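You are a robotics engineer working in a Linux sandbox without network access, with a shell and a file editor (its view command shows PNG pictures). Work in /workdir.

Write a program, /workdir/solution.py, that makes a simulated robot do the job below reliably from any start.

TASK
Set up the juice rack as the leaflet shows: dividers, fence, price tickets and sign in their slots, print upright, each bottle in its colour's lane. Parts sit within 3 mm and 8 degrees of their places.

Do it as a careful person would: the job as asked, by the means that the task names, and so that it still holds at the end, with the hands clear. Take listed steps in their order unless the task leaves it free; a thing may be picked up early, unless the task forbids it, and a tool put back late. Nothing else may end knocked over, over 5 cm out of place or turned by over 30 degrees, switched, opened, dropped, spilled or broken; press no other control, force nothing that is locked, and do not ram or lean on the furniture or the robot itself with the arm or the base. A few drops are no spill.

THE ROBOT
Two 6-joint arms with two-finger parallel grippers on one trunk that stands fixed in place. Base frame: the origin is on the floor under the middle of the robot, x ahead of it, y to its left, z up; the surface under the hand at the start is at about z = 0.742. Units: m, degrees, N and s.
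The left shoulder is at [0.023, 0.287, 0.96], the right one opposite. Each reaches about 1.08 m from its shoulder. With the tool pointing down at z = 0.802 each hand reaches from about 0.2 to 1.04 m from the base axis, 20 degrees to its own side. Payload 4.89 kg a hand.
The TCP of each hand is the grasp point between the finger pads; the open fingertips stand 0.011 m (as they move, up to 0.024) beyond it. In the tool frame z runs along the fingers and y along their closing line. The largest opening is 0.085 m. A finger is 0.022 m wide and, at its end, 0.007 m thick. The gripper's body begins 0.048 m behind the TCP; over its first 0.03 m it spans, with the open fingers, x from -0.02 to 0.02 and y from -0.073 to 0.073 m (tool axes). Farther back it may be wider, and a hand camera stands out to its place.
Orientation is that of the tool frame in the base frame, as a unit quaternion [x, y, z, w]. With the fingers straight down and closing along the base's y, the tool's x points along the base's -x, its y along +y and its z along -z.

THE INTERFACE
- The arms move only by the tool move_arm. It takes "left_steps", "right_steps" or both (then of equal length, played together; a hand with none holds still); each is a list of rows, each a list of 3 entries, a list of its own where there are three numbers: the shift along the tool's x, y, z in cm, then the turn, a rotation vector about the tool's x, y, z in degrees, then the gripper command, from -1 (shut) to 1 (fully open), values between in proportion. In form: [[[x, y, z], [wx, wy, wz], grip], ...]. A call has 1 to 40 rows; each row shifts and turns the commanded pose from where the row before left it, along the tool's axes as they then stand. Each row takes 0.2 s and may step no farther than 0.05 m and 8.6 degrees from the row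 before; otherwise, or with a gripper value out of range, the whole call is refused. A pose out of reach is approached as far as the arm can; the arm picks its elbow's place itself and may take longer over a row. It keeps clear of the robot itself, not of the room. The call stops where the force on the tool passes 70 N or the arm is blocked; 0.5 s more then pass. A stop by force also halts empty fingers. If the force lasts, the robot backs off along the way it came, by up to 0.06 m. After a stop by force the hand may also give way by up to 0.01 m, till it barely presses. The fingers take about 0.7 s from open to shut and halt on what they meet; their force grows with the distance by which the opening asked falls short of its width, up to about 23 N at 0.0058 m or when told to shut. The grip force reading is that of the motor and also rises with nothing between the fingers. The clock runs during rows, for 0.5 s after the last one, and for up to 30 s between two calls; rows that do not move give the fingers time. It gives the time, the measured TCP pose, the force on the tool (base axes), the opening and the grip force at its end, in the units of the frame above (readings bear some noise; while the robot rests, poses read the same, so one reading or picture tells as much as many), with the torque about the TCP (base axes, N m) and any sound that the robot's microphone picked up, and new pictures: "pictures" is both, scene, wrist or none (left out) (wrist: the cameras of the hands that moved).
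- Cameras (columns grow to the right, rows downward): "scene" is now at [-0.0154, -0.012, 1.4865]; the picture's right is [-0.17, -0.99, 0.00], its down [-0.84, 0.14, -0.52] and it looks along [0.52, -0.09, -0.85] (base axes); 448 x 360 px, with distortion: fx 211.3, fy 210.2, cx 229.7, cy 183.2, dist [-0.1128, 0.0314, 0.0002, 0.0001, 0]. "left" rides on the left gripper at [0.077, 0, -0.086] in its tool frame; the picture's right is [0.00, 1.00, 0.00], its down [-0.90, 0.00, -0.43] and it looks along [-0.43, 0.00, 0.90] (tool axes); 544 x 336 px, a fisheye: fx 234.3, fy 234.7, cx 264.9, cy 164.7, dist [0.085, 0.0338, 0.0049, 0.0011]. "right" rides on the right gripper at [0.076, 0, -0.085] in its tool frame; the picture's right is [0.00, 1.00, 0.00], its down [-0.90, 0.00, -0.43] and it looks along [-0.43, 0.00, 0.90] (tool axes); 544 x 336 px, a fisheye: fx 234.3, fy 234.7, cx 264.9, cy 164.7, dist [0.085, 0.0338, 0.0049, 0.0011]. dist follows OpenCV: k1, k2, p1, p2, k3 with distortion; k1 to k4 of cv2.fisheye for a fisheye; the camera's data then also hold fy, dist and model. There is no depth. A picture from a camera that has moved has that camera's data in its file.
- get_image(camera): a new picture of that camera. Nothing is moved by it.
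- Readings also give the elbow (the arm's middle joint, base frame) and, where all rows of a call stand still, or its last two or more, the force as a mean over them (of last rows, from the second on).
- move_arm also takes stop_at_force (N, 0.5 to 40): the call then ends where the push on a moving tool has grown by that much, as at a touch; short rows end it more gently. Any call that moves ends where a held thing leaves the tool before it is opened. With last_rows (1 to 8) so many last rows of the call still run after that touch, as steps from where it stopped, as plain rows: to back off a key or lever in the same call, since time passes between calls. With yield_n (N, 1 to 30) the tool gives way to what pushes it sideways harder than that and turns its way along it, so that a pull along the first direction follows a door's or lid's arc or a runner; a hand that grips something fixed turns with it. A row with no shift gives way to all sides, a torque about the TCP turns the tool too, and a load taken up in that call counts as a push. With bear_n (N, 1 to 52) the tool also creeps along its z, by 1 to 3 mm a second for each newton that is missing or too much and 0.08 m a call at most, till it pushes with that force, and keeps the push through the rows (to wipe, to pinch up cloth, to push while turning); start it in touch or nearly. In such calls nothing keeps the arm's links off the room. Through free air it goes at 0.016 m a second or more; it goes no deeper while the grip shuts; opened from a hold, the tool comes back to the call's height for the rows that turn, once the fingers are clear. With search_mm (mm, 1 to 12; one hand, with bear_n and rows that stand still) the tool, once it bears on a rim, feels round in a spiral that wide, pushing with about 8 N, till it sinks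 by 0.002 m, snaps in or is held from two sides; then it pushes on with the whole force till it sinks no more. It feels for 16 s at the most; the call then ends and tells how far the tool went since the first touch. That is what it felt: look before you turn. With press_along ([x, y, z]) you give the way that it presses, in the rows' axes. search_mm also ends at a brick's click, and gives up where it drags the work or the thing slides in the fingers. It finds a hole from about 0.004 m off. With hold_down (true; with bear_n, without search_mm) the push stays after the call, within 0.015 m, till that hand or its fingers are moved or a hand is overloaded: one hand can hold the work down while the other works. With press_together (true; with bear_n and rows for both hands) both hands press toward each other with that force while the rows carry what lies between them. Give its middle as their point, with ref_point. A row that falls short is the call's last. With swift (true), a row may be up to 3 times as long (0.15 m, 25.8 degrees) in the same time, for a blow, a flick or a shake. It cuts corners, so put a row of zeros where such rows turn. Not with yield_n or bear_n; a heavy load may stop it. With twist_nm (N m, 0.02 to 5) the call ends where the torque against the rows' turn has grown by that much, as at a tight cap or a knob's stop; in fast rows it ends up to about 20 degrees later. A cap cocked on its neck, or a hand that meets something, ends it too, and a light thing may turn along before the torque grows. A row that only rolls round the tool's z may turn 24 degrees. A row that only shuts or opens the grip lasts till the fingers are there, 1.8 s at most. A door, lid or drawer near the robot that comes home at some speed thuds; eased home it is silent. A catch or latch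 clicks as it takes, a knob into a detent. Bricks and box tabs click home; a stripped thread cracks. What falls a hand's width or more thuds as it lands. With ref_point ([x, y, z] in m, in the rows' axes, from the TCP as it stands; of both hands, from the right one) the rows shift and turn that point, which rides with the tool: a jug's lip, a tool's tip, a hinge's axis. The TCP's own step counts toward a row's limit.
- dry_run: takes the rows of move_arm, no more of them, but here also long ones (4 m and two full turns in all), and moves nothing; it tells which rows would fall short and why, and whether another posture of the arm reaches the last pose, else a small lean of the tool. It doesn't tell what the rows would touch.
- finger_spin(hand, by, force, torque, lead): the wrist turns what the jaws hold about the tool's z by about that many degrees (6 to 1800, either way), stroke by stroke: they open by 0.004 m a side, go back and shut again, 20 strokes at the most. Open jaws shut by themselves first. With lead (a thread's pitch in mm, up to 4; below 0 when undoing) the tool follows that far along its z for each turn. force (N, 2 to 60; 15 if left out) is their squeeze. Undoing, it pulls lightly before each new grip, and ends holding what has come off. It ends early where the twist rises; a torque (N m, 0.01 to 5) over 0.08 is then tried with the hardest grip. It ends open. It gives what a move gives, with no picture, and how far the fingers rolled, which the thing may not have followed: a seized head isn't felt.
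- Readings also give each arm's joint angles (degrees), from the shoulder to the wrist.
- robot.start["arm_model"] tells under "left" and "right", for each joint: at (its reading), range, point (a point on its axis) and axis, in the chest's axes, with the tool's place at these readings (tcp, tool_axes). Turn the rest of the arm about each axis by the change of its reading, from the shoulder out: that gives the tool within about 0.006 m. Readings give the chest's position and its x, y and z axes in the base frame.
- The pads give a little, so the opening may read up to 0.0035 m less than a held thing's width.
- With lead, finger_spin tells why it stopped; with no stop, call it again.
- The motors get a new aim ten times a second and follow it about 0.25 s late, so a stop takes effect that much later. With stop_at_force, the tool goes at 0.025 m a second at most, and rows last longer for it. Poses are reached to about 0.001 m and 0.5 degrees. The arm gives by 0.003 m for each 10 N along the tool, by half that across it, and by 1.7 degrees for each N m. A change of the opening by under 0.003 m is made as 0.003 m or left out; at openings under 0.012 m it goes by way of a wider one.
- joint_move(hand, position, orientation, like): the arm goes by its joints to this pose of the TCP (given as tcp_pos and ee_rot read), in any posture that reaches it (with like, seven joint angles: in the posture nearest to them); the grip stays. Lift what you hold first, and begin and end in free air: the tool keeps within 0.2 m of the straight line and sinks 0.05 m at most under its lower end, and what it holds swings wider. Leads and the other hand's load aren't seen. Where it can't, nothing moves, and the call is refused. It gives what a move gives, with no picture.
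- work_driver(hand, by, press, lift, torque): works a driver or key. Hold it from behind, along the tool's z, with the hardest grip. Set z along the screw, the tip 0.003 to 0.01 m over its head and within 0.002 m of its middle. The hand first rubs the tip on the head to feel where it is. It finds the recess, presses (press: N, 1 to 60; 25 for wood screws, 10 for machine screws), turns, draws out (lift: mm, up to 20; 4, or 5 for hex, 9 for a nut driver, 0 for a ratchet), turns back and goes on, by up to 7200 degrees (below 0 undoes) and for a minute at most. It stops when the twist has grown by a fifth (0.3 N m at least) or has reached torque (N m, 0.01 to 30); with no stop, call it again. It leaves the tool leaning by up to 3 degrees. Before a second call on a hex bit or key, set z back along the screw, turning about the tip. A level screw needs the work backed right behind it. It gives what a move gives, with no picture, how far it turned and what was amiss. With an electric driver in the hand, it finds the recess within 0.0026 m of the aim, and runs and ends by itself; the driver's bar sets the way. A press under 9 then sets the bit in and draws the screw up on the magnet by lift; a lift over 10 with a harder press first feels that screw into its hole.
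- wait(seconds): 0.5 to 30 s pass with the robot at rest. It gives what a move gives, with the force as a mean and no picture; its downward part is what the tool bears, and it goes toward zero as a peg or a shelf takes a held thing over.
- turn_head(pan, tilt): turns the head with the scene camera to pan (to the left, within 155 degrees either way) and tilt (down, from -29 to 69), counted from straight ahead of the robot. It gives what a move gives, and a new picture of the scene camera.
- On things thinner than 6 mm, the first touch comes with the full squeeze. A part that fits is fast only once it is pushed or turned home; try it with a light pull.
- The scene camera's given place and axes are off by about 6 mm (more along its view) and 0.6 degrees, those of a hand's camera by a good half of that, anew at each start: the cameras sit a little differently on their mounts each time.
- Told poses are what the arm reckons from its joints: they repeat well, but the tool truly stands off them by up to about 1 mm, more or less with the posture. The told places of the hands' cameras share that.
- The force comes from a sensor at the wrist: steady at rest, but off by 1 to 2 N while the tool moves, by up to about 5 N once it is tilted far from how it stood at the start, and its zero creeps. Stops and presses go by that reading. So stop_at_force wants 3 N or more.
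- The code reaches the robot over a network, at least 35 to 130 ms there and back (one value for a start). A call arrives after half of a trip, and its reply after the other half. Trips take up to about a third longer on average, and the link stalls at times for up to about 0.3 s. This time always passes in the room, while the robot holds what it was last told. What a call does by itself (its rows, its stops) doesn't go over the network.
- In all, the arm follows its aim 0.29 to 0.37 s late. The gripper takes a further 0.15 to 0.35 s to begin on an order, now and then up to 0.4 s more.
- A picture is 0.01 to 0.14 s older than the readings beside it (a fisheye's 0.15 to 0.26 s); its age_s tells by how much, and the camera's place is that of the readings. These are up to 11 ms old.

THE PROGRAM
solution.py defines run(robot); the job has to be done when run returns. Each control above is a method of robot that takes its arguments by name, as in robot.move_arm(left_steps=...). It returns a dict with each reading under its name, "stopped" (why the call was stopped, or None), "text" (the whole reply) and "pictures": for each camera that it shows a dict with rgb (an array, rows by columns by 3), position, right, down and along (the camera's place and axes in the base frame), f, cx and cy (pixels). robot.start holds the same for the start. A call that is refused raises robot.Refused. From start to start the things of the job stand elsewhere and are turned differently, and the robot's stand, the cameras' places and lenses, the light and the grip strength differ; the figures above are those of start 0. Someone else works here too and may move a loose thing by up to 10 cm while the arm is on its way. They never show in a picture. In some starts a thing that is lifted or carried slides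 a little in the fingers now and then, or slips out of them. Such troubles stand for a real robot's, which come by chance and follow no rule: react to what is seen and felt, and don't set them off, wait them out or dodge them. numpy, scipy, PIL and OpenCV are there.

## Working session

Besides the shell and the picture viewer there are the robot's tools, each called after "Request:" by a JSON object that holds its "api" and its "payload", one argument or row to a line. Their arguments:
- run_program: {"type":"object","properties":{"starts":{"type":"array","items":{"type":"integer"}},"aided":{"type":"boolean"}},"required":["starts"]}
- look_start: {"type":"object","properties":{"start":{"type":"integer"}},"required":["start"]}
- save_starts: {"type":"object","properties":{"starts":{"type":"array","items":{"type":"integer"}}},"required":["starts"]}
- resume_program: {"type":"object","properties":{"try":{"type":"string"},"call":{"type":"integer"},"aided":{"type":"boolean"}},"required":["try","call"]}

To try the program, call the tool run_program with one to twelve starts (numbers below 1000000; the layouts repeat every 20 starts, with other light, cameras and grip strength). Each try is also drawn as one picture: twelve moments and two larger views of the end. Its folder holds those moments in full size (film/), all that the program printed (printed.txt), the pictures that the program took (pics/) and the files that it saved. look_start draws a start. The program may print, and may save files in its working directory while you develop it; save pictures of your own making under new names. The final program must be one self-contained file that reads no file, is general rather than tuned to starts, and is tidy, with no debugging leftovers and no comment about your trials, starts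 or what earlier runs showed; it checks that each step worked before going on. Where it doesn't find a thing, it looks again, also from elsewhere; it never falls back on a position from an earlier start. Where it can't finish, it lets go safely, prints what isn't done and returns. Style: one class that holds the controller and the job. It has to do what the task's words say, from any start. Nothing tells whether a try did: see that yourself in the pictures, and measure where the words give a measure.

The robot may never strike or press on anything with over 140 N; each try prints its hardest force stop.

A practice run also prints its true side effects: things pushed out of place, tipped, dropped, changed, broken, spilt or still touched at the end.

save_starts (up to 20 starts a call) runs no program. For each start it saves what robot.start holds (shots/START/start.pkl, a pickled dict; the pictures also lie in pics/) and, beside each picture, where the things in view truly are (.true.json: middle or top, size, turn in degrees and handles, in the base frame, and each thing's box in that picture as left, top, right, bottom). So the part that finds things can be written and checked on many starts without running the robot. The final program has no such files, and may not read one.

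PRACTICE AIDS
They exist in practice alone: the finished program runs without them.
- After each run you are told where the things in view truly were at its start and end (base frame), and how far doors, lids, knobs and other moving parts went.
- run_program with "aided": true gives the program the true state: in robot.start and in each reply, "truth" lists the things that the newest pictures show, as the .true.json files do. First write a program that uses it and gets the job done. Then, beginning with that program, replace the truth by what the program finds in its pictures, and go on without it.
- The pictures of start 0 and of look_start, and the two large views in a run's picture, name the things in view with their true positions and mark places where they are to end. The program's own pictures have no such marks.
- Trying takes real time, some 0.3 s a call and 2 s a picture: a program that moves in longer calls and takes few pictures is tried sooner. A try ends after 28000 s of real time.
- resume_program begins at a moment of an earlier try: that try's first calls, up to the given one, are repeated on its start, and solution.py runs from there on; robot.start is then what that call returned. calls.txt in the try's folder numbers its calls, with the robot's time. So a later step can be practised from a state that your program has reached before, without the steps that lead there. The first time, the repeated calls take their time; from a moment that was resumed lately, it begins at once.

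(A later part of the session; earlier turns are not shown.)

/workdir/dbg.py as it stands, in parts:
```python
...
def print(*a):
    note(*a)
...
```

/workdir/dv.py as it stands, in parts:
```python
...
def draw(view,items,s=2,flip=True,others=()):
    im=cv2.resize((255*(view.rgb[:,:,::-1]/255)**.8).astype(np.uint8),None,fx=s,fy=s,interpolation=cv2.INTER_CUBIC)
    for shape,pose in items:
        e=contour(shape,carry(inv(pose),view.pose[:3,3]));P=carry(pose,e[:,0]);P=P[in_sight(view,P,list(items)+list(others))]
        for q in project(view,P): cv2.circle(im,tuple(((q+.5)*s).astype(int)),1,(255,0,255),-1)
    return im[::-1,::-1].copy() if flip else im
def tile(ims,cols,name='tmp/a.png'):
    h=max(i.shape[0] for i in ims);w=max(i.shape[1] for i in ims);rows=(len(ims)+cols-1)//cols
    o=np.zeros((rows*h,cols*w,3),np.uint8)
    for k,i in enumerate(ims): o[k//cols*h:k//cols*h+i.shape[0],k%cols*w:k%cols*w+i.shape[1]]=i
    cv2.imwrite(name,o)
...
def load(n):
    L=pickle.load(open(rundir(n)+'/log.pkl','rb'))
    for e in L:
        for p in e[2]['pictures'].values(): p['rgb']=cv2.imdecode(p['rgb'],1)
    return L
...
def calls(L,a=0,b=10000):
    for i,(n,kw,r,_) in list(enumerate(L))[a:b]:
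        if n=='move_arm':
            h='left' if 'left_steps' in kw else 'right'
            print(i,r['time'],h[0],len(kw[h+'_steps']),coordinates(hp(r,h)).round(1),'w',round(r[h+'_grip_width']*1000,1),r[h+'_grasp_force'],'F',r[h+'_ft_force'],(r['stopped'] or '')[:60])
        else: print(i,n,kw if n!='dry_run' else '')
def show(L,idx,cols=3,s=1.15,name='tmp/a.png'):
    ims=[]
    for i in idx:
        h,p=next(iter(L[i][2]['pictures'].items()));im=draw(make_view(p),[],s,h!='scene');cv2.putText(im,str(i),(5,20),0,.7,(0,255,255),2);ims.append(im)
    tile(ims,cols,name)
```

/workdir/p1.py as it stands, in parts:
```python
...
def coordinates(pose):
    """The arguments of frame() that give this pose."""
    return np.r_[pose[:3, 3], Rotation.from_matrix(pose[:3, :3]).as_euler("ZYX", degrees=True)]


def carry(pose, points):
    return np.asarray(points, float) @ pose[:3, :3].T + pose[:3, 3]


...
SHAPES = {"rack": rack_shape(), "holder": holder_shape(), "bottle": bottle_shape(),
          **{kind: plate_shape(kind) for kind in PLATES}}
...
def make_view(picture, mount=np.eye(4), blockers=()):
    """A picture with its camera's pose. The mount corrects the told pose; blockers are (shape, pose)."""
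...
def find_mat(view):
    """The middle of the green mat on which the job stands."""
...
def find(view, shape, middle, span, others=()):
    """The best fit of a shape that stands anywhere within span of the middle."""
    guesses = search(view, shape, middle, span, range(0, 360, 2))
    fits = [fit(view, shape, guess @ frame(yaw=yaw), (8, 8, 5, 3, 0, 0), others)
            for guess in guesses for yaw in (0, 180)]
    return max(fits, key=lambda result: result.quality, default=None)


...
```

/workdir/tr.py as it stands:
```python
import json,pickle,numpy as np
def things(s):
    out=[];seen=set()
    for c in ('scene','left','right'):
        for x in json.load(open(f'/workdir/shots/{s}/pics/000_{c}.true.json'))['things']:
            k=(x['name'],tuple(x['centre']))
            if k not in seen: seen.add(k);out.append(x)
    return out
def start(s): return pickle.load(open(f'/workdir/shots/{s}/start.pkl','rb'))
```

```bash
cd /workdir; ls runs/005_start0 runs/005_start0/*/ | head -80; cat runs/005_start0/notes.txt; python -c "
from dv import *
L=load(5); calls(L)
print(L[22][2]['text'])
print(L[22][2].keys())
"; python -c "
from tr import *
for x in things(0): print(x)
"
```

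```text
runs/005_start0:
calls.txt
film
film.png
log.pkl
notes.txt
pics
printed.txt
solution.py

runs/005_start0/film/:
00_0s.png
01_7s.png
02_7s.png
03_15s.png
04_28s.png
05_35s.png
06_35s.png
07_44s.png
08_55s.png
09_62s.png
10_62s.png
11_64s.png

runs/005_start0/pics/:
000_left.json
000_left.png
000_right.json
000_right.png
000_scene.json
000_scene.png
004_right.json
004_right.png
006_right.json
006_right.png
009_right.json
009_right.png
011_right.json
011_right.png
015_left.json
015_left.png
018_left.json
018_left.png
020_left.json
020_left.png
023_left.json
023_left.png
026_left.json
026_left.png
032_left.json
032_left.png
034_left.json
034_left.png
[9] calib right [0.81, 0.88, 0.89, 0.26] [ 1.59 -1.48 -9.65  0.16  0.04 -0.18] [497.02 -21.68 741.93  -6.41   0.     0.  ] 0.79
[9] yellow [ 332.16 -164.15  746.  ]
[9] yellow [ 397.47 -226.91  746.  ]
[9] pink [ 457.39 -159.25  746.  ]
[9] green [ 459.94 -224.64  746.  ]
[9] pink [ 334.99 -229.63  746.  ]
[9] green [ 394.76 -161.53  746.  ]
[18] calib left [0.8, 0.85, 0.84, 0.88] [ 3.54 -2.81 -2.6   0.02  0.13  0.05] [496.96 -21.36 741.93  -6.49   0.     0.  ] 0.78
[18] holder [418.6  170.72 741.28  -0.01   0.     0.  ] 0.82
[18] pink
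[18] None
[18] None
[20] divider None grip [25.  0. 60.] holder [ 0.1   0.42  0.08 -0.09] 0.76
[24] STOP stopped in row 7 (left hand): the held thing left the tool; the commanded pose is now the measured one
[25]    rack [ 1.45 -1.38  0.06  0.36] 0.83
[26] STOP stopped in row 9 (left hand): the force on the tool passed its limit at 86 N (the readings are from after the 
[27]    rack [-1.29 -0.75  0.09 -0.37] 0.26
[27]    RACK MOVED [497.16 -21.12 742.36  -6.42   0.     0.  ] 0.84
0 start {}
1 4.1 l 7 [ 440.7  295.4 1031.3    0.     0.    -0.1] w 85.2 0.1 F [0.2, -0.2, 0.3] 
2 6.6 r 9 [ 454.8 -184.3 1036.9    0.    15.1    0. ] w 85.2 0.0 F [0.7, 0.0, -0.3] 
3 get_image {'camera': 'right'}
4 10.7 r 16 [445.1  27.4 928.2  79.8  14.8   0.2] w 85.2 0.1 F [0.6, 0.8, -0.8] 
5 get_image {'camera': 'right'}
6 15.3 r 19 [443.8 -24.1 954.2   0.1 -14.8   0.1] w 85.2 0.1 F [-0.6, 0.0, -0.4] 
7 get_image {'camera': 'right'}
8 19.9 r 19 [445.  -75.  927.7 -80.1  14.9   0.2] w 85.2 0.0 F [0.3, -0.3, 0.3] 
9 get_image {'camera': 'right'}
10 28.2 r 14 [ 440.7 -433.9 1032.4   -0.     0.1   -0.1] w 85.2 0.1 F [0.0, 0.7, 0.2] 
11 31.9 l 15 [438.7 147.3 997.2  60.2  14.9   0.1] w 85.2 0.0 F [0.0, -0.2, 0.3] 
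12 get_image {'camera': 'left'}
13 34.5 l 9 [444.6  29.3 927.6  79.9  15.1   0.1] w 85.2 0.1 F [0.2, -0.1, 0.2] 
14 get_image {'camera': 'left'}
15 39.1 l 19 [443.9 -21.8 954.6  -0.2 -15.1   0. ] w 85.2 0.0 F [0.5, 0.6, -0.4] 
16 get_image {'camera': 'left'}
17 43.8 l 19 [445.4 -73.4 927.9 -80.1  14.7   0.1] w 85.2 0.1 F [-0.2, 0.3, 0.3] 
18 get_image {'camera': 'left'}
19 55.4 l 18 [530.6 126.3 839.   -0.2   0.    0.2] w 13.5 0.0 F [0.5, -0.1, 0.5] 
20 get_image {'camera': 'left'}
21 57.4 l 6 [531.2 126.1 805.2  -0.2   0.1   0.2] w 13.5 0.0 F [-0.2, 0.6, 0.4] 
22 58.7 l 1 [531.2 125.7 805.2  -0.1   0.    0. ] w 2.7 17.9 F [0.0, -1.3, 0.2] 
23 60.0 l 3 [532.4 125.6 825.5  -0.1   0.    0. ] w 2.7 18.2 F [0.4, 0.1, 0.1] 
24 61.8 l 20 [532.  116.3 952.4   7.5   0.2   0.1] w 0.0 18.0 F [0.1, 0.4, 0.0] stopped in row 7 (left hand): the held thing left the tool; 
25 get_image {'camera': 'left'}
26 64.3 l 13 [536.1  46.2 890.5  60.9  -0.5   0.1] w 0.0 12.9 F [-0.1, -2.0, 4.7] stopped in row 9 (left hand): the force on the tool passed i
27 get_image {'camera': 'left'}
time: 58.7
left_tcp_pos: [0.5312, 0.1257, 0.8052]
left_ee_rot: [0.001, 1.0, 0.0, 0.0]
left_ft_force: [0.0, -1.3, 0.2]
left_mean force: [0.17, -0.46, 0.25]
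left_moment: [-0.12, -0.02, 0.03]
left_grip_width: 0.0027
left_grasp_force: 17.9
left_joint angles: [18.0, 25.5, 0.0, 113.6, 139.1, 90.0, 17.9]
left_elbow: [0.232, 0.3569, 1.3437]
right_tcp_pos: [0.4407, -0.4339, 1.0324]
right_ee_rot: [0.0, 1.0, -0.001, -0.001]
right_ft_force: [-0.1, -0.2, -0.2]
right_mean force: [-0.04, -0.09, -0.4]
right_moment: [0.03, -0.02, 0.01]
right_grip_width: 0.0852
right_grasp_force: 0.1
right_joint angles: [-22.6, -16.9, 0.0, 120.5, 103.5, 90.1, -22.6]
right_elbow: [-0.0521, -0.366, 1.3669]
left joints allow a turn about the tool's z of: [190.0, -150.0]
chest position: [-0.0, -0.0001, 0.96]
chest axes: [[1.0, 0.0, 0.0], [0.0, 1.0, 0.0], [0.0, 0.0, 1.0]]
head pan, tilt: [-9.6, 58.4]
dict_keys(['stopped', 'text', 'time', 'left_tcp_pos', 'left_ee_rot', 'left_ft_force', 'left_mean force', 'left_moment', 'left_grip_width', 'left_grasp_force', 'left_joint angles', 'left_elbow', 'right_tcp_pos', 'right_ee_rot', 'right_ft_force', 'right_mean force', 'right_moment', 'right_grip_width', 'right_grasp_force', 'right_joint angles', 'right_elbow', "left joints allow a turn about the tool's z of", 'chest position', 'chest axes', 'head pan, tilt', 'truth', 'pictures'])
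{'name': 'grey juice rack', 'centre': [0.497, -0.022, 0.804], 'size': [0.192, 0.155, 0.125], 'yaw': -6.0, 'tilt': 0, 'foot_top_z': [0.742, 0.867], 'box': [188, 137, 232, 193]}
{'name': 'red sign', 'centre': [0.469, 0.215, 0.781], 'size': [0.176, 0.003, 0.07], 'yaw': 0.0, 'tilt': 0, 'foot_top_z': [0.746, 0.816], 'box': [150, 159, 156, 204]}
{'name': 'clear fence', 'centre': [0.469, 0.17, 0.779], 'size': [0.176, 0.003, 0.066], 'yaw': 0.0, 'tilt': 0, 'foot_top_z': [0.746, 0.812], 'box': [162, 159, 168, 202]}
{'name': 'white divider', 'centre': [0.507, 0.125, 0.775], 'size': [0.1, 0.003, 0.058], 'yaw': 0.0, 'tilt': 0, 'foot_top_z': [0.746, 0.804], 'box': [174, 158, 179, 184]}
{'name': 'white divider', 'centre': [0.394, 0.125, 0.775], 'size': [0.1, 0.003, 0.058], 'yaw': 0.0, 'tilt': 0, 'foot_top_z': [0.746, 0.804], 'box': [175, 180, 179, 210]}
{'name': 'pink price ticket', 'centre': [0.304, 0.125, 0.767], 'size': [0.052, 0.002, 0.042], 'yaw': 0.0, 'tilt': 0, 'foot_top_z': [0.746, 0.788], 'box': [177, 210, 180, 226]}
{'name': 'yellow price ticket', 'centre': [0.324, 0.215, 0.767], 'size': [0.052, 0.002, 0.042], 'yaw': 0.0, 'tilt': 0, 'foot_top_z': [0.746, 0.788], 'box': [152, 208, 156, 225]}
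{'name': 'green price ticket', 'centre': [0.324, 0.17, 0.767], 'size': [0.052, 0.002, 0.042], 'yaw': 0.0, 'tilt': 0, 'foot_top_z': [0.746, 0.788], 'box': [165, 207, 168, 223]}
{'name': 'pink juice bottle', 'centre': [0.458, -0.16, 0.803], 'size': [0.046, 0.046, 0.115], 'yaw': -105.0, 'tilt': 0, 'foot_top_z': [0.746, 0.861], 'box': [241, 156, 254, 180]}
{'name': 'pink juice bottle', 'centre': [0.335, -0.23, 0.803], 'size': [0.046, 0.046, 0.115], 'yaw': -96.0, 'tilt': 0, 'foot_top_z': [0.746, 0.861], 'box': [265, 180, 280, 203]}
{'name': 'yellow juice bottle', 'centre': [0.398, -0.228, 0.803], 'size': [0.046, 0.046, 0.115], 'yaw': -88.0, 'tilt': 0, 'foot_top_z': [0.746, 0.861], 'box': [261, 166, 275, 190]}
{'name': 'yellow juice bottle', 'centre': [0.332, -0.164, 0.803], 'size': [0.046, 0.046, 0.115], 'yaw': -62.0, 'tilt': 0, 'foot_top_z': [0.746, 0.861], 'box': [249, 184, 263, 207]}
{'name': 'green juice bottle', 'centre': [0.461, -0.225, 0.803], 'size': [0.046, 0.046, 0.115], 'yaw': -71.0, 'tilt': 0, 'foot_top_z': [0.746, 0.861], 'box': [256, 153, 270, 177]}
{'name': 'green juice bottle', 'centre': [0.395, -0.162, 0.803], 'size': [0.046, 0.046, 0.115], 'yaw': -79.0, 'tilt': 0, 'foot_top_z': [0.746, 0.861], 'box': [244, 169, 258, 192]}
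{'name': 'grey parts holder', 'centre': [0.419, 0.17, 0.75], 'size': [0.128, 0.296, 0.016], 'yaw': -90.0, 'tilt': 0, 'foot_top_z': [0.742, 0.758], 'box': [149, 162, 186, 234]}
{'name': 'silver foot', 'centre': [0.514, 0.295, 0.761], 'size': [0.066, 0.066, 0.042], 'yaw': 90.0, 'tilt': 0, 'foot_top_z': [0.74, 0.782], 'box': [130, 173, 146, 187]}
```

View /workdir/start0/pics/000_scene.png

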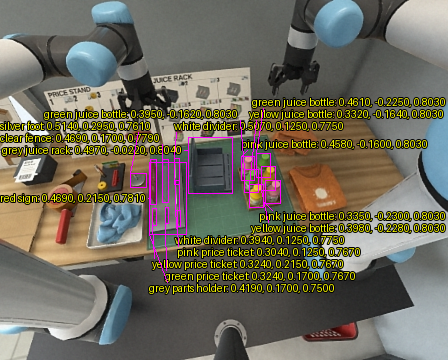

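```bash
cd /workdir; python -c "
from dv import *
L=load(5)
for i in (23,24,25,26):
    print(i,L[i][2]['text'][:900]); print([ (t['name'],t['centre']) for t in (L[i][2].get('truth') or []) if 'divider' in t['name']])
print(L[24][1])
"; cat runs/005_start0/calls.txt | tail -15; cat runs/005_start0/printed.txt
```

```text
23 time: 60.0
left_tcp_pos: [0.5324, 0.1256, 0.8255]
left_ee_rot: [0.001, 1.0, 0.0, 0.0]
left_ft_force: [0.4, 0.1, 0.1]
left_moment: [-0.03, 0.06, -0.01]
left_grip_width: 0.0027
left_grasp_force: 18.2
left_joint angles: [18.0, 23.4, 0.0, 112.8, 136.1, 90.0, 17.9]
left_elbow: [0.2178, 0.361, 1.3499]
right_tcp_pos: [0.4407, -0.4339, 1.0324]
right_ee_rot: [0.0, 1.0, -0.001, -0.001]
right_ft_force: [0.1, 0.0, -0.2]
right_moment: [0.01, 0.01, 0.0]
right_grip_width: 0.0852
right_grasp_force: 0.0
right_joint angles: [-22.6, -16.9, 0.0, 120.5, 103.5, 90.1, -22.6]
right_elbow: [-0.0521, -0.366, 1.3669]
left joints allow a turn about the tool's z of: [190.0, -150.0]
chest position: [-0.0, -0.0001, 0.96]
chest axes: [[1.0, 0.0, 0.0], [0.0, 1.0, 0.0], [0.0, 0.0, 1.0]]
head pan, tilt: [-9.6, 58.4]
[('white divider', [0.508, 0.126, 0.795]), ('white divider', [0.394, 0.125, 0.775])]
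24 time: 61.8
left_tcp_pos: [0.532, 0.1163, 0.9524]
left_ee_rot: [-0.065, 0.998, 0.001, -0.002]
left_ft_force: [0.1, 0.4, 0.0]
left_moment: [-0.04, 0.02, 0.0]
left_grip_width: 0.0
left_grasp_force: 18.0
left_joint angles: [19.0, 13.2, 0.0, 104.0, 117.0, 90.0, 26.4]
left_elbow: [0.1499, 0.3821, 1.3738]
right_tcp_pos: [0.4407, -0.4337, 1.0324]
right_ee_rot: [0.0, 1.0, -0.001, -0.001]
right_ft_force: [-0.3, -0.2, -0.4]
right_moment: [0.05, -0.05, 0.0]
right_grip_width: 0.0852
right_grasp_force: 0.1
right_joint angles: [-22.6, -16.9, 0.0, 120.5, 103.5, 90.1, -22.6]
right_elbow: [-0.0521, -0.366, 1.3669]
left joints allow a turn about the tool's z of: [200.0, -140.0]
chest position: [-0.0001, 0.0, 0.96]
chest axes: [[1.0, 0.0001, 0.0001], [-0.0001, 1.0, -0.0001], [-0.0001, 0.0001, 1.0]]
head pan, tilt: [-9.6, 58.4]
stopped in row 7 (left hand): the held thing left the tool; the commanded pose is
[('white divider', [0.506, 0.125, 0.775]), ('white divider', [0.394, 0.125, 0.775])]
25 taken
[('white divider', [0.506, 0.125, 0.775]), ('white divider', [0.394, 0.125, 0.775])]
26 time: 64.3
left_tcp_pos: [0.5361, 0.0462, 0.8905]
left_ee_rot: [-0.507, 0.862, 0.003, 0.003]
left_ft_force: [-0.1, -2.0, 4.7]
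left_moment: [-0.14, -0.02, 0.01]
left_grip_width: 0.0
left_grasp_force: 12.9
left_joint angles: [25.5, 22.9, 0.0, 101.0, 123.9, 90.5, 86.5]
left_elbow: [0.2061, 0.342, 1.3521]
right_tcp_pos: [0.4406, -0.4344, 1.032]
right_ee_rot: [0.0, 1.0, 0.0, -0.001]
right_ft_force: [0.4, 0.0, 0.2]
right_moment: [-0.01, 0.07, 0.0]
right_grip_width: 0.0852
right_grasp_force: 0.1
right_joint angles: [-22.7, -16.9, 0.0, 120.5, 103.5, 90.1, -22.6]
right_elbow: [-0.0521, -0.366, 1.3669]
left joints allow a turn about the tool's z of: [260.0, -80.0]
chest position: [-0.0001, -0.0003, 0.96]
chest axes: [[1.0, -0.0004, 0.0002], [0.0004, 1.0, 0.0001], [-0.0002, -0.0001, 1.0]]
head pan, tilt: [-9.6, 58.4]
stops so far: 1, the hardest at 86 N
stopped in row 9 (left hand): the force on th
[('white divider', [0.506, 0.125, 0.775]), ('white divider', [0.394, 0.125, 0.775])]
{'left_steps': [[[0.0, -1.4210854715202005e-15, -2.528929028154914], [0.0, 0.0, 1.265985328009511e-17], -1.0], [[0.0, -1.4210854715202005e-15, -2.528929028154914], [0.0, 0.0, 6.447843383804358e-18], -1.0], [[0.0, -1.4210854715202005e-15, -2.528929028154914], [0.0, 0.0, 6.447843383804358e-18], -1.0], [[0.0, -1.4210854715202005e-15, -2.528929028154914], [0.0, 0.0, 6.447843383804358e-18], -1.0], [[0.0, -1.4210854715202005e-15, -2.528929028154914], [0.0, 0.0, 6.447843383804358e-18], -1.0], [[0.009881445333166993, -1.070292395015403, 0.0], [0.0, 0.0, -7.601917270439338], -1.0], [[0.15138310728189025, -1.0595785051705016, 0.0], [0.0, 0.0, -7.601917270439343], -1.0], [[0.29022379149920424, -1.0302395860369074, 0.0], [0.0, 0.0, -7.601917270439333], -1.0], [[0.4239629881055862, -0.9827913504433496, 0.0], [0.0, 0.0, -7.601917270439341], -1.0], [[0.5502498600071306, -0.9180678326527982, 0.0], [0.0, 0.0, -7.601917270439335], -1.0], [[0.6668645653738565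, -0.8372067278984332, 0.0], [0.0, 0.0, -7.601917270439332], -1.0], [[0.7717572775130066, -0.7416293942363609, 0.0], [0.0, 0.0, -7.601917270439351], -1.0], [[0.8630842162551972, -0.6330158682377884, 0.0], [0.0, 0.0, -7.601917270439332], -1.0], [[0.9392400575016098, -0.5132753336894893, 0.0], [0.0, 0.0, -7.601917270439332], -1.0], [[0.9988861512449148, -0.38451256239659415, 0.0], [0.0, 0.0, -7.601917270439354], -1.0], [[1.0409740520537496, -0.24899091698389383, 0.0], [0.0, 0.0, -7.601917270439335], -1.0], [[0.0, 0.0, 0.40706355323312665], [0.0, 0.0, -3.826119341362065e-17], -1.0], [[0.0, 0.0, 0.0], [0.0, 0.0, -3.826119341362065e-17], -1.0], [[0.0, 0.0, 0.0], [0.0, 0.0, -3.826119341362065e-17], -1.0], [[0.0, 0.0, 0.0], [0.0, 0.0, -3.826119341362065e-17], -1.0]]}
13 34.5 s move_arm
14 34.6 s get_image
15 39.1 s move_arm
16 39.2 s get_image
17 43.8 s move_arm
18 43.9 s get_image
19 55.4 s move_arm
20 55.4 s get_image
21 57.4 s move_arm
22 58.7 s move_arm
23 60.0 s move_arm
24 61.8 s move_arm
25 61.9 s get_image
26 64.3 s move_arm
27 64.4 s get_image
real 101 [27]    RACK MOVED [497.16 -21.12 742.36  -6.42   0.     0.  ] 0.84
Traceback (most recent call last):
  File "solution.py", line 696, in run
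    _job[0] = JuiceRackJob(r); _job[0].run()
                               ~~~~~~~~~~~^^
  File "solution.py", line 655, in run
    (self.do_bottle if kind == "bottle" else self.do_plate)(part)
    ~~~~~~~~~~~~~~~~~~~~~~~~~~~~~~~~~~~~~~~~~~~~~~~~~~~~~~~^^^^^^
  File "solution.py", line 575, in do_plate
    assert self.track_rack(view)
           ~~~~~~~~~~~~~~~^^^^^^
AssertionError
```

```bash
cd /workdir; python -c "
from dv import *
L=load(5); show(L,[3,12,14,16,18,20],cols=2,s=1.6)
"
```

```text
(no output)
```

View /workdir/tmp/a.png

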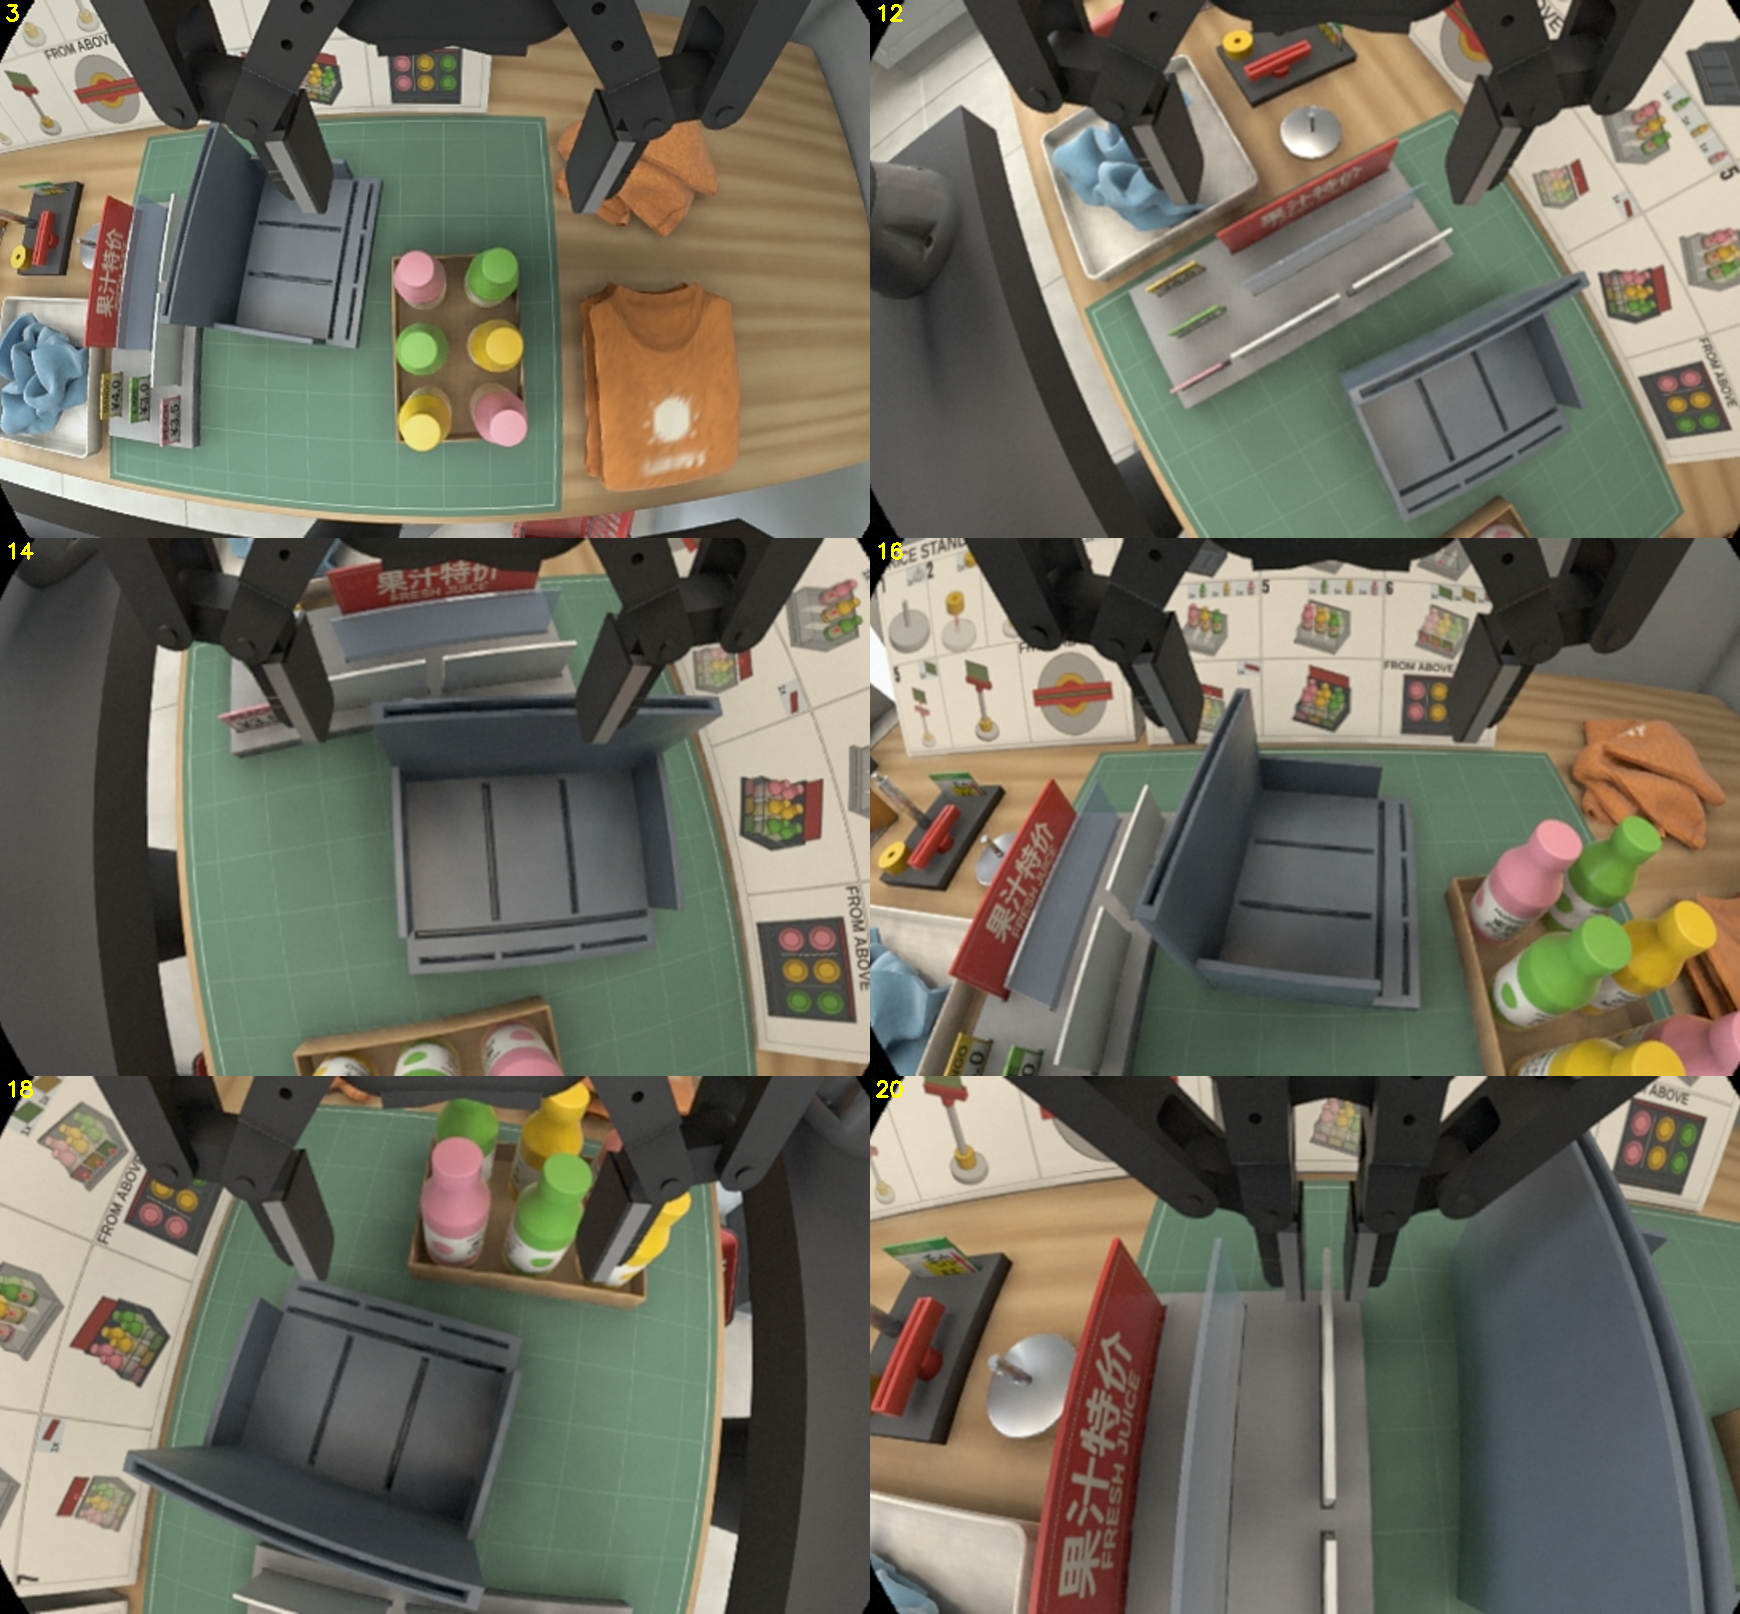

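```bash
cd /workdir; cat > t4.py <<'E'
from dv import *
from tr import *
out={}
for s in range(20):
    st=start(s);v=make_view(st['pictures']['scene']);m=find_mat(v);f=find(v,SHAPES['rack'],m,250)
    T=things(s);h=[t for t in T if 'holder' in t['name']][0];b=np.mean([t['centre'] for t in T if 'bottle' in t['name']],0)*1000
    r=[t for t in T if 'rack' in t['name']][0]
    front=carry(f.pose,[(-60,-67,0),(60,-67,0)])
    print(s,'mat',m[:2].round(),'rack',(np.array(r['centre'])*1000-m)[:2].round(),round(coordinates(f.pose)[3]),'tickets x',(front[:,0]-m[0]).round(),'holder',(np.array(h['centre'])*1000-m)[:2].round(),'tray',(b-m)[:2].round(), [t['name'] for t in T if not any(k in t['name'] for k in('bottle','rack','holder','ticket','sign','fence','divider'))])
E
python t4.py
```

```text
0 mat [421. -34.] rack [76. 12.] -6 tickets x [  9. 128.] holder [ -2. 204.] tray [ -24. -161.] ['silver foot']Traceback (most recent call last):
  File "/workdir/t4.py", line 6, in <module>
    T=things(s);h=[t for t in T if 'holder' in t['name']][0];b=np.mean([t['centre'] for t in T if 'bottle' in t['name']],0)*1000
                  ~~~~~~~~~~~~~~~~~~~~~~~~~~~~~~~~~~~~~~~^^^
IndexError: list index out of range
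```

```bash
cd /workdir; sed -i "s/h=\[t for t in T if 'holder' in t\['name'\]\]\[0\]/h=([t for t in T if 'holder' in t['name']]+[{'centre':[np.nan]*3}])[0]/" t4.py; python t4.py
```

```text
0 mat [421. -34.] rack [76. 12.] -6 tickets x [  9. 128.] holder [ -2. 204.] tray [ -24. -161.] ['silver foot']
1 mat [440. -30.] rack [-55.   0.] -21 tickets x [-122.  -11.] holder [nan nan] tray [   6. -193.] ['orange t-shirt', 'price stand leaflet']
2 mat [409. -32.] rack [130.   7.] 99 tickets x [195. 175.] holder [nan nan] tray [   4. -185.] ['orange t-shirt']
3 mat [537. -76.] rack [-85. -11.] 75 tickets x [-33.  -3.] holder [nan nan] tray [ -68. -204.] ['orange t-shirt']
4 mat [463.  32.] rack [120. -31.] 169 tickets x [180.  62.] holder [ 74. 161.] tray [   6. -212.] ['silver foot']
5 mat [466. -10.] rack [-26. -22.] -14 tickets x [-101.   15.] holder [nan nan] tray [  45. -206.] ['folded orange t-shirt']
6 mat [530. -56.] rack [-41. -53.] -1 tickets x [-94.  26.] holder [ 44. 166.] tray [  -4. -216.] ['silver foot']
7 mat [472.  38.] rack [ 20. -38.] -89 tickets x [-44. -41.] holder [-28. 162.] tray [  -4. -217.] ['orange t-shirt']
8 mat [460.  88.] rack [-89. -20.] 99 tickets x [ -4. -24.] holder [ 62. 394.] tray [ -41. -218.] ['silver foot']
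9 mat [ 426. -130.] rack [24. 13.] -86 tickets x [-43. -35.] holder [ -7. 200.] tray [  -6. -185.] ['silver foot']
10 mat [633. -31.] rack [19. 15.] 171 tickets x [ 89. -30.] holder [nan nan] tray [ -33. -191.] ['folded orange t-shirt']
11 mat [421. -29.] rack [89. 28.] -174 tickets x [139.  20.] holder [nan nan] tray [  33. -182.] ['silver foot']
12 mat [526. -65.] rack [ 59. -11.] 22 tickets x [ 32. 143.] holder [ -8. 180.] tray [  -9. -209.] ['orange t-shirt']
13 mat [430. -23.] rack [ 34. -30.] -172 tickets x [ 82. -37.] holder [-18. 175.] tray [ -11. -207.] ['silver foot']
14 mat [416. -15.] rack [ 77. -25.] -11 tickets x [  4. 122.] holder [nan nan] tray [  14. -209.] ['orange t-shirt', 'silver foot']
15 mat [506. -30.] rack [-147.   10.] -14 tickets x [-211.  -94.] holder [-87. 200.] tray [ -53. -198.] ['silver foot']
16 mat [488. -70.] rack [ 20. -11.] 26 tickets x [-12.  96.] holder [nan nan] tray [ -19. -210.] ['folded orange t-shirt']
17 mat [470. -75.] rack [108.  -3.] 146 tickets x [195.  96.] holder [ -1. 195.] tray [  -1. -205.] ['silver foot']
18 mat [548.  21.] rack [-152.    2.] 161 tickets x [ -63. -176.] holder [ 24. 411.] tray [ -83. -195.] ['silver foot']
19 mat [465. -72.] rack [ 85. -14.] 154 tickets x [164.  55.] holder [  4. 192.] tray [   4. -208.] ['orange t-shirt']
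```

```bash
cd /workdir; python -c "
from dv import *
from tr import *
for s in range(20):
    for t in things(s):
        if 'leaflet' in t['name'] or ('holder' in t['name'] and s in (8,18)): print(s,t)
for n in (3,4,5):
    try:
        L=load(n)
    except Exception as e: print(n,e); continue
    print({(t['name'],tuple(t['centre']),tuple(t['size']),t['yaw']) for e in L for t in e[2].get('truth') or [] if 'leaflet' in t['name']})
ims=[]
for s in (2,17,4):
    st=start(s)
    for c in ('scene','left','right'):
        ims.append(draw(make_view(st['pictures'][c]),[],1.2,c!='scene'))
tile(ims,3)
"
```

```text
1 {'name': 'price stand leaflet', 'centre': [0.79, 0.415, 0.873], 'size': [0.42, 0.193, 0.265], 'yaw': -90.0, 'tilt': 0, 'foot_top_z': [0.74, 1.005], 'box': [67, 39, 191, 124]}
2 {'name': 'rack leaflet', 'centre': [0.775, -0.038, 0.873], 'size': [0.42, 0.193, 0.265], 'yaw': -90.0, 'tilt': 0, 'foot_top_z': [0.74, 1.005], 'box': [160, 58, 285, 147]}
8 {'name': 'red ticket holder', 'centre': [0.522, 0.482, 0.766], 'size': [0.076, 0.022, 0.024], 'yaw': 180.0, 'tilt': 0, 'foot_top_z': [0.754, 0.778], 'box': [137, 145, 147, 159]}
11 {'name': 'rack leaflet', 'centre': [0.8, -0.038, 0.873], 'size': [0.42, 0.193, 0.265], 'yaw': -91.0, 'tilt': 0, 'foot_top_z': [0.74, 1.005], 'box': [199, 76, 299, 148]}
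18 {'name': 'red ticket holder', 'centre': [0.572, 0.432, 0.766], 'size': [0.076, 0.022, 0.024], 'yaw': -180.0, 'tilt': 0, 'foot_top_z': [0.754, 0.778], 'box': [129, 143, 137, 158]}
3 OpenCV(4.12.0) /io/opencv/modules/imgcodecs/src/loadsave.cpp:1268: error: (-215:Assertion failed) buf.checkVector(1, CV_8U) > 0 in function 'imdecode_'

4 OpenCV(4.12.0) /io/opencv/modules/imgcodecs/src/loadsave.cpp:1268: error: (-215:Assertion failed) buf.checkVector(1, CV_8U) > 0 in function 'imdecode_'

{('rack leaflet', (0.779, -0.026, 0.873), (0.42, 0.193, 0.265), -91.0)}
```

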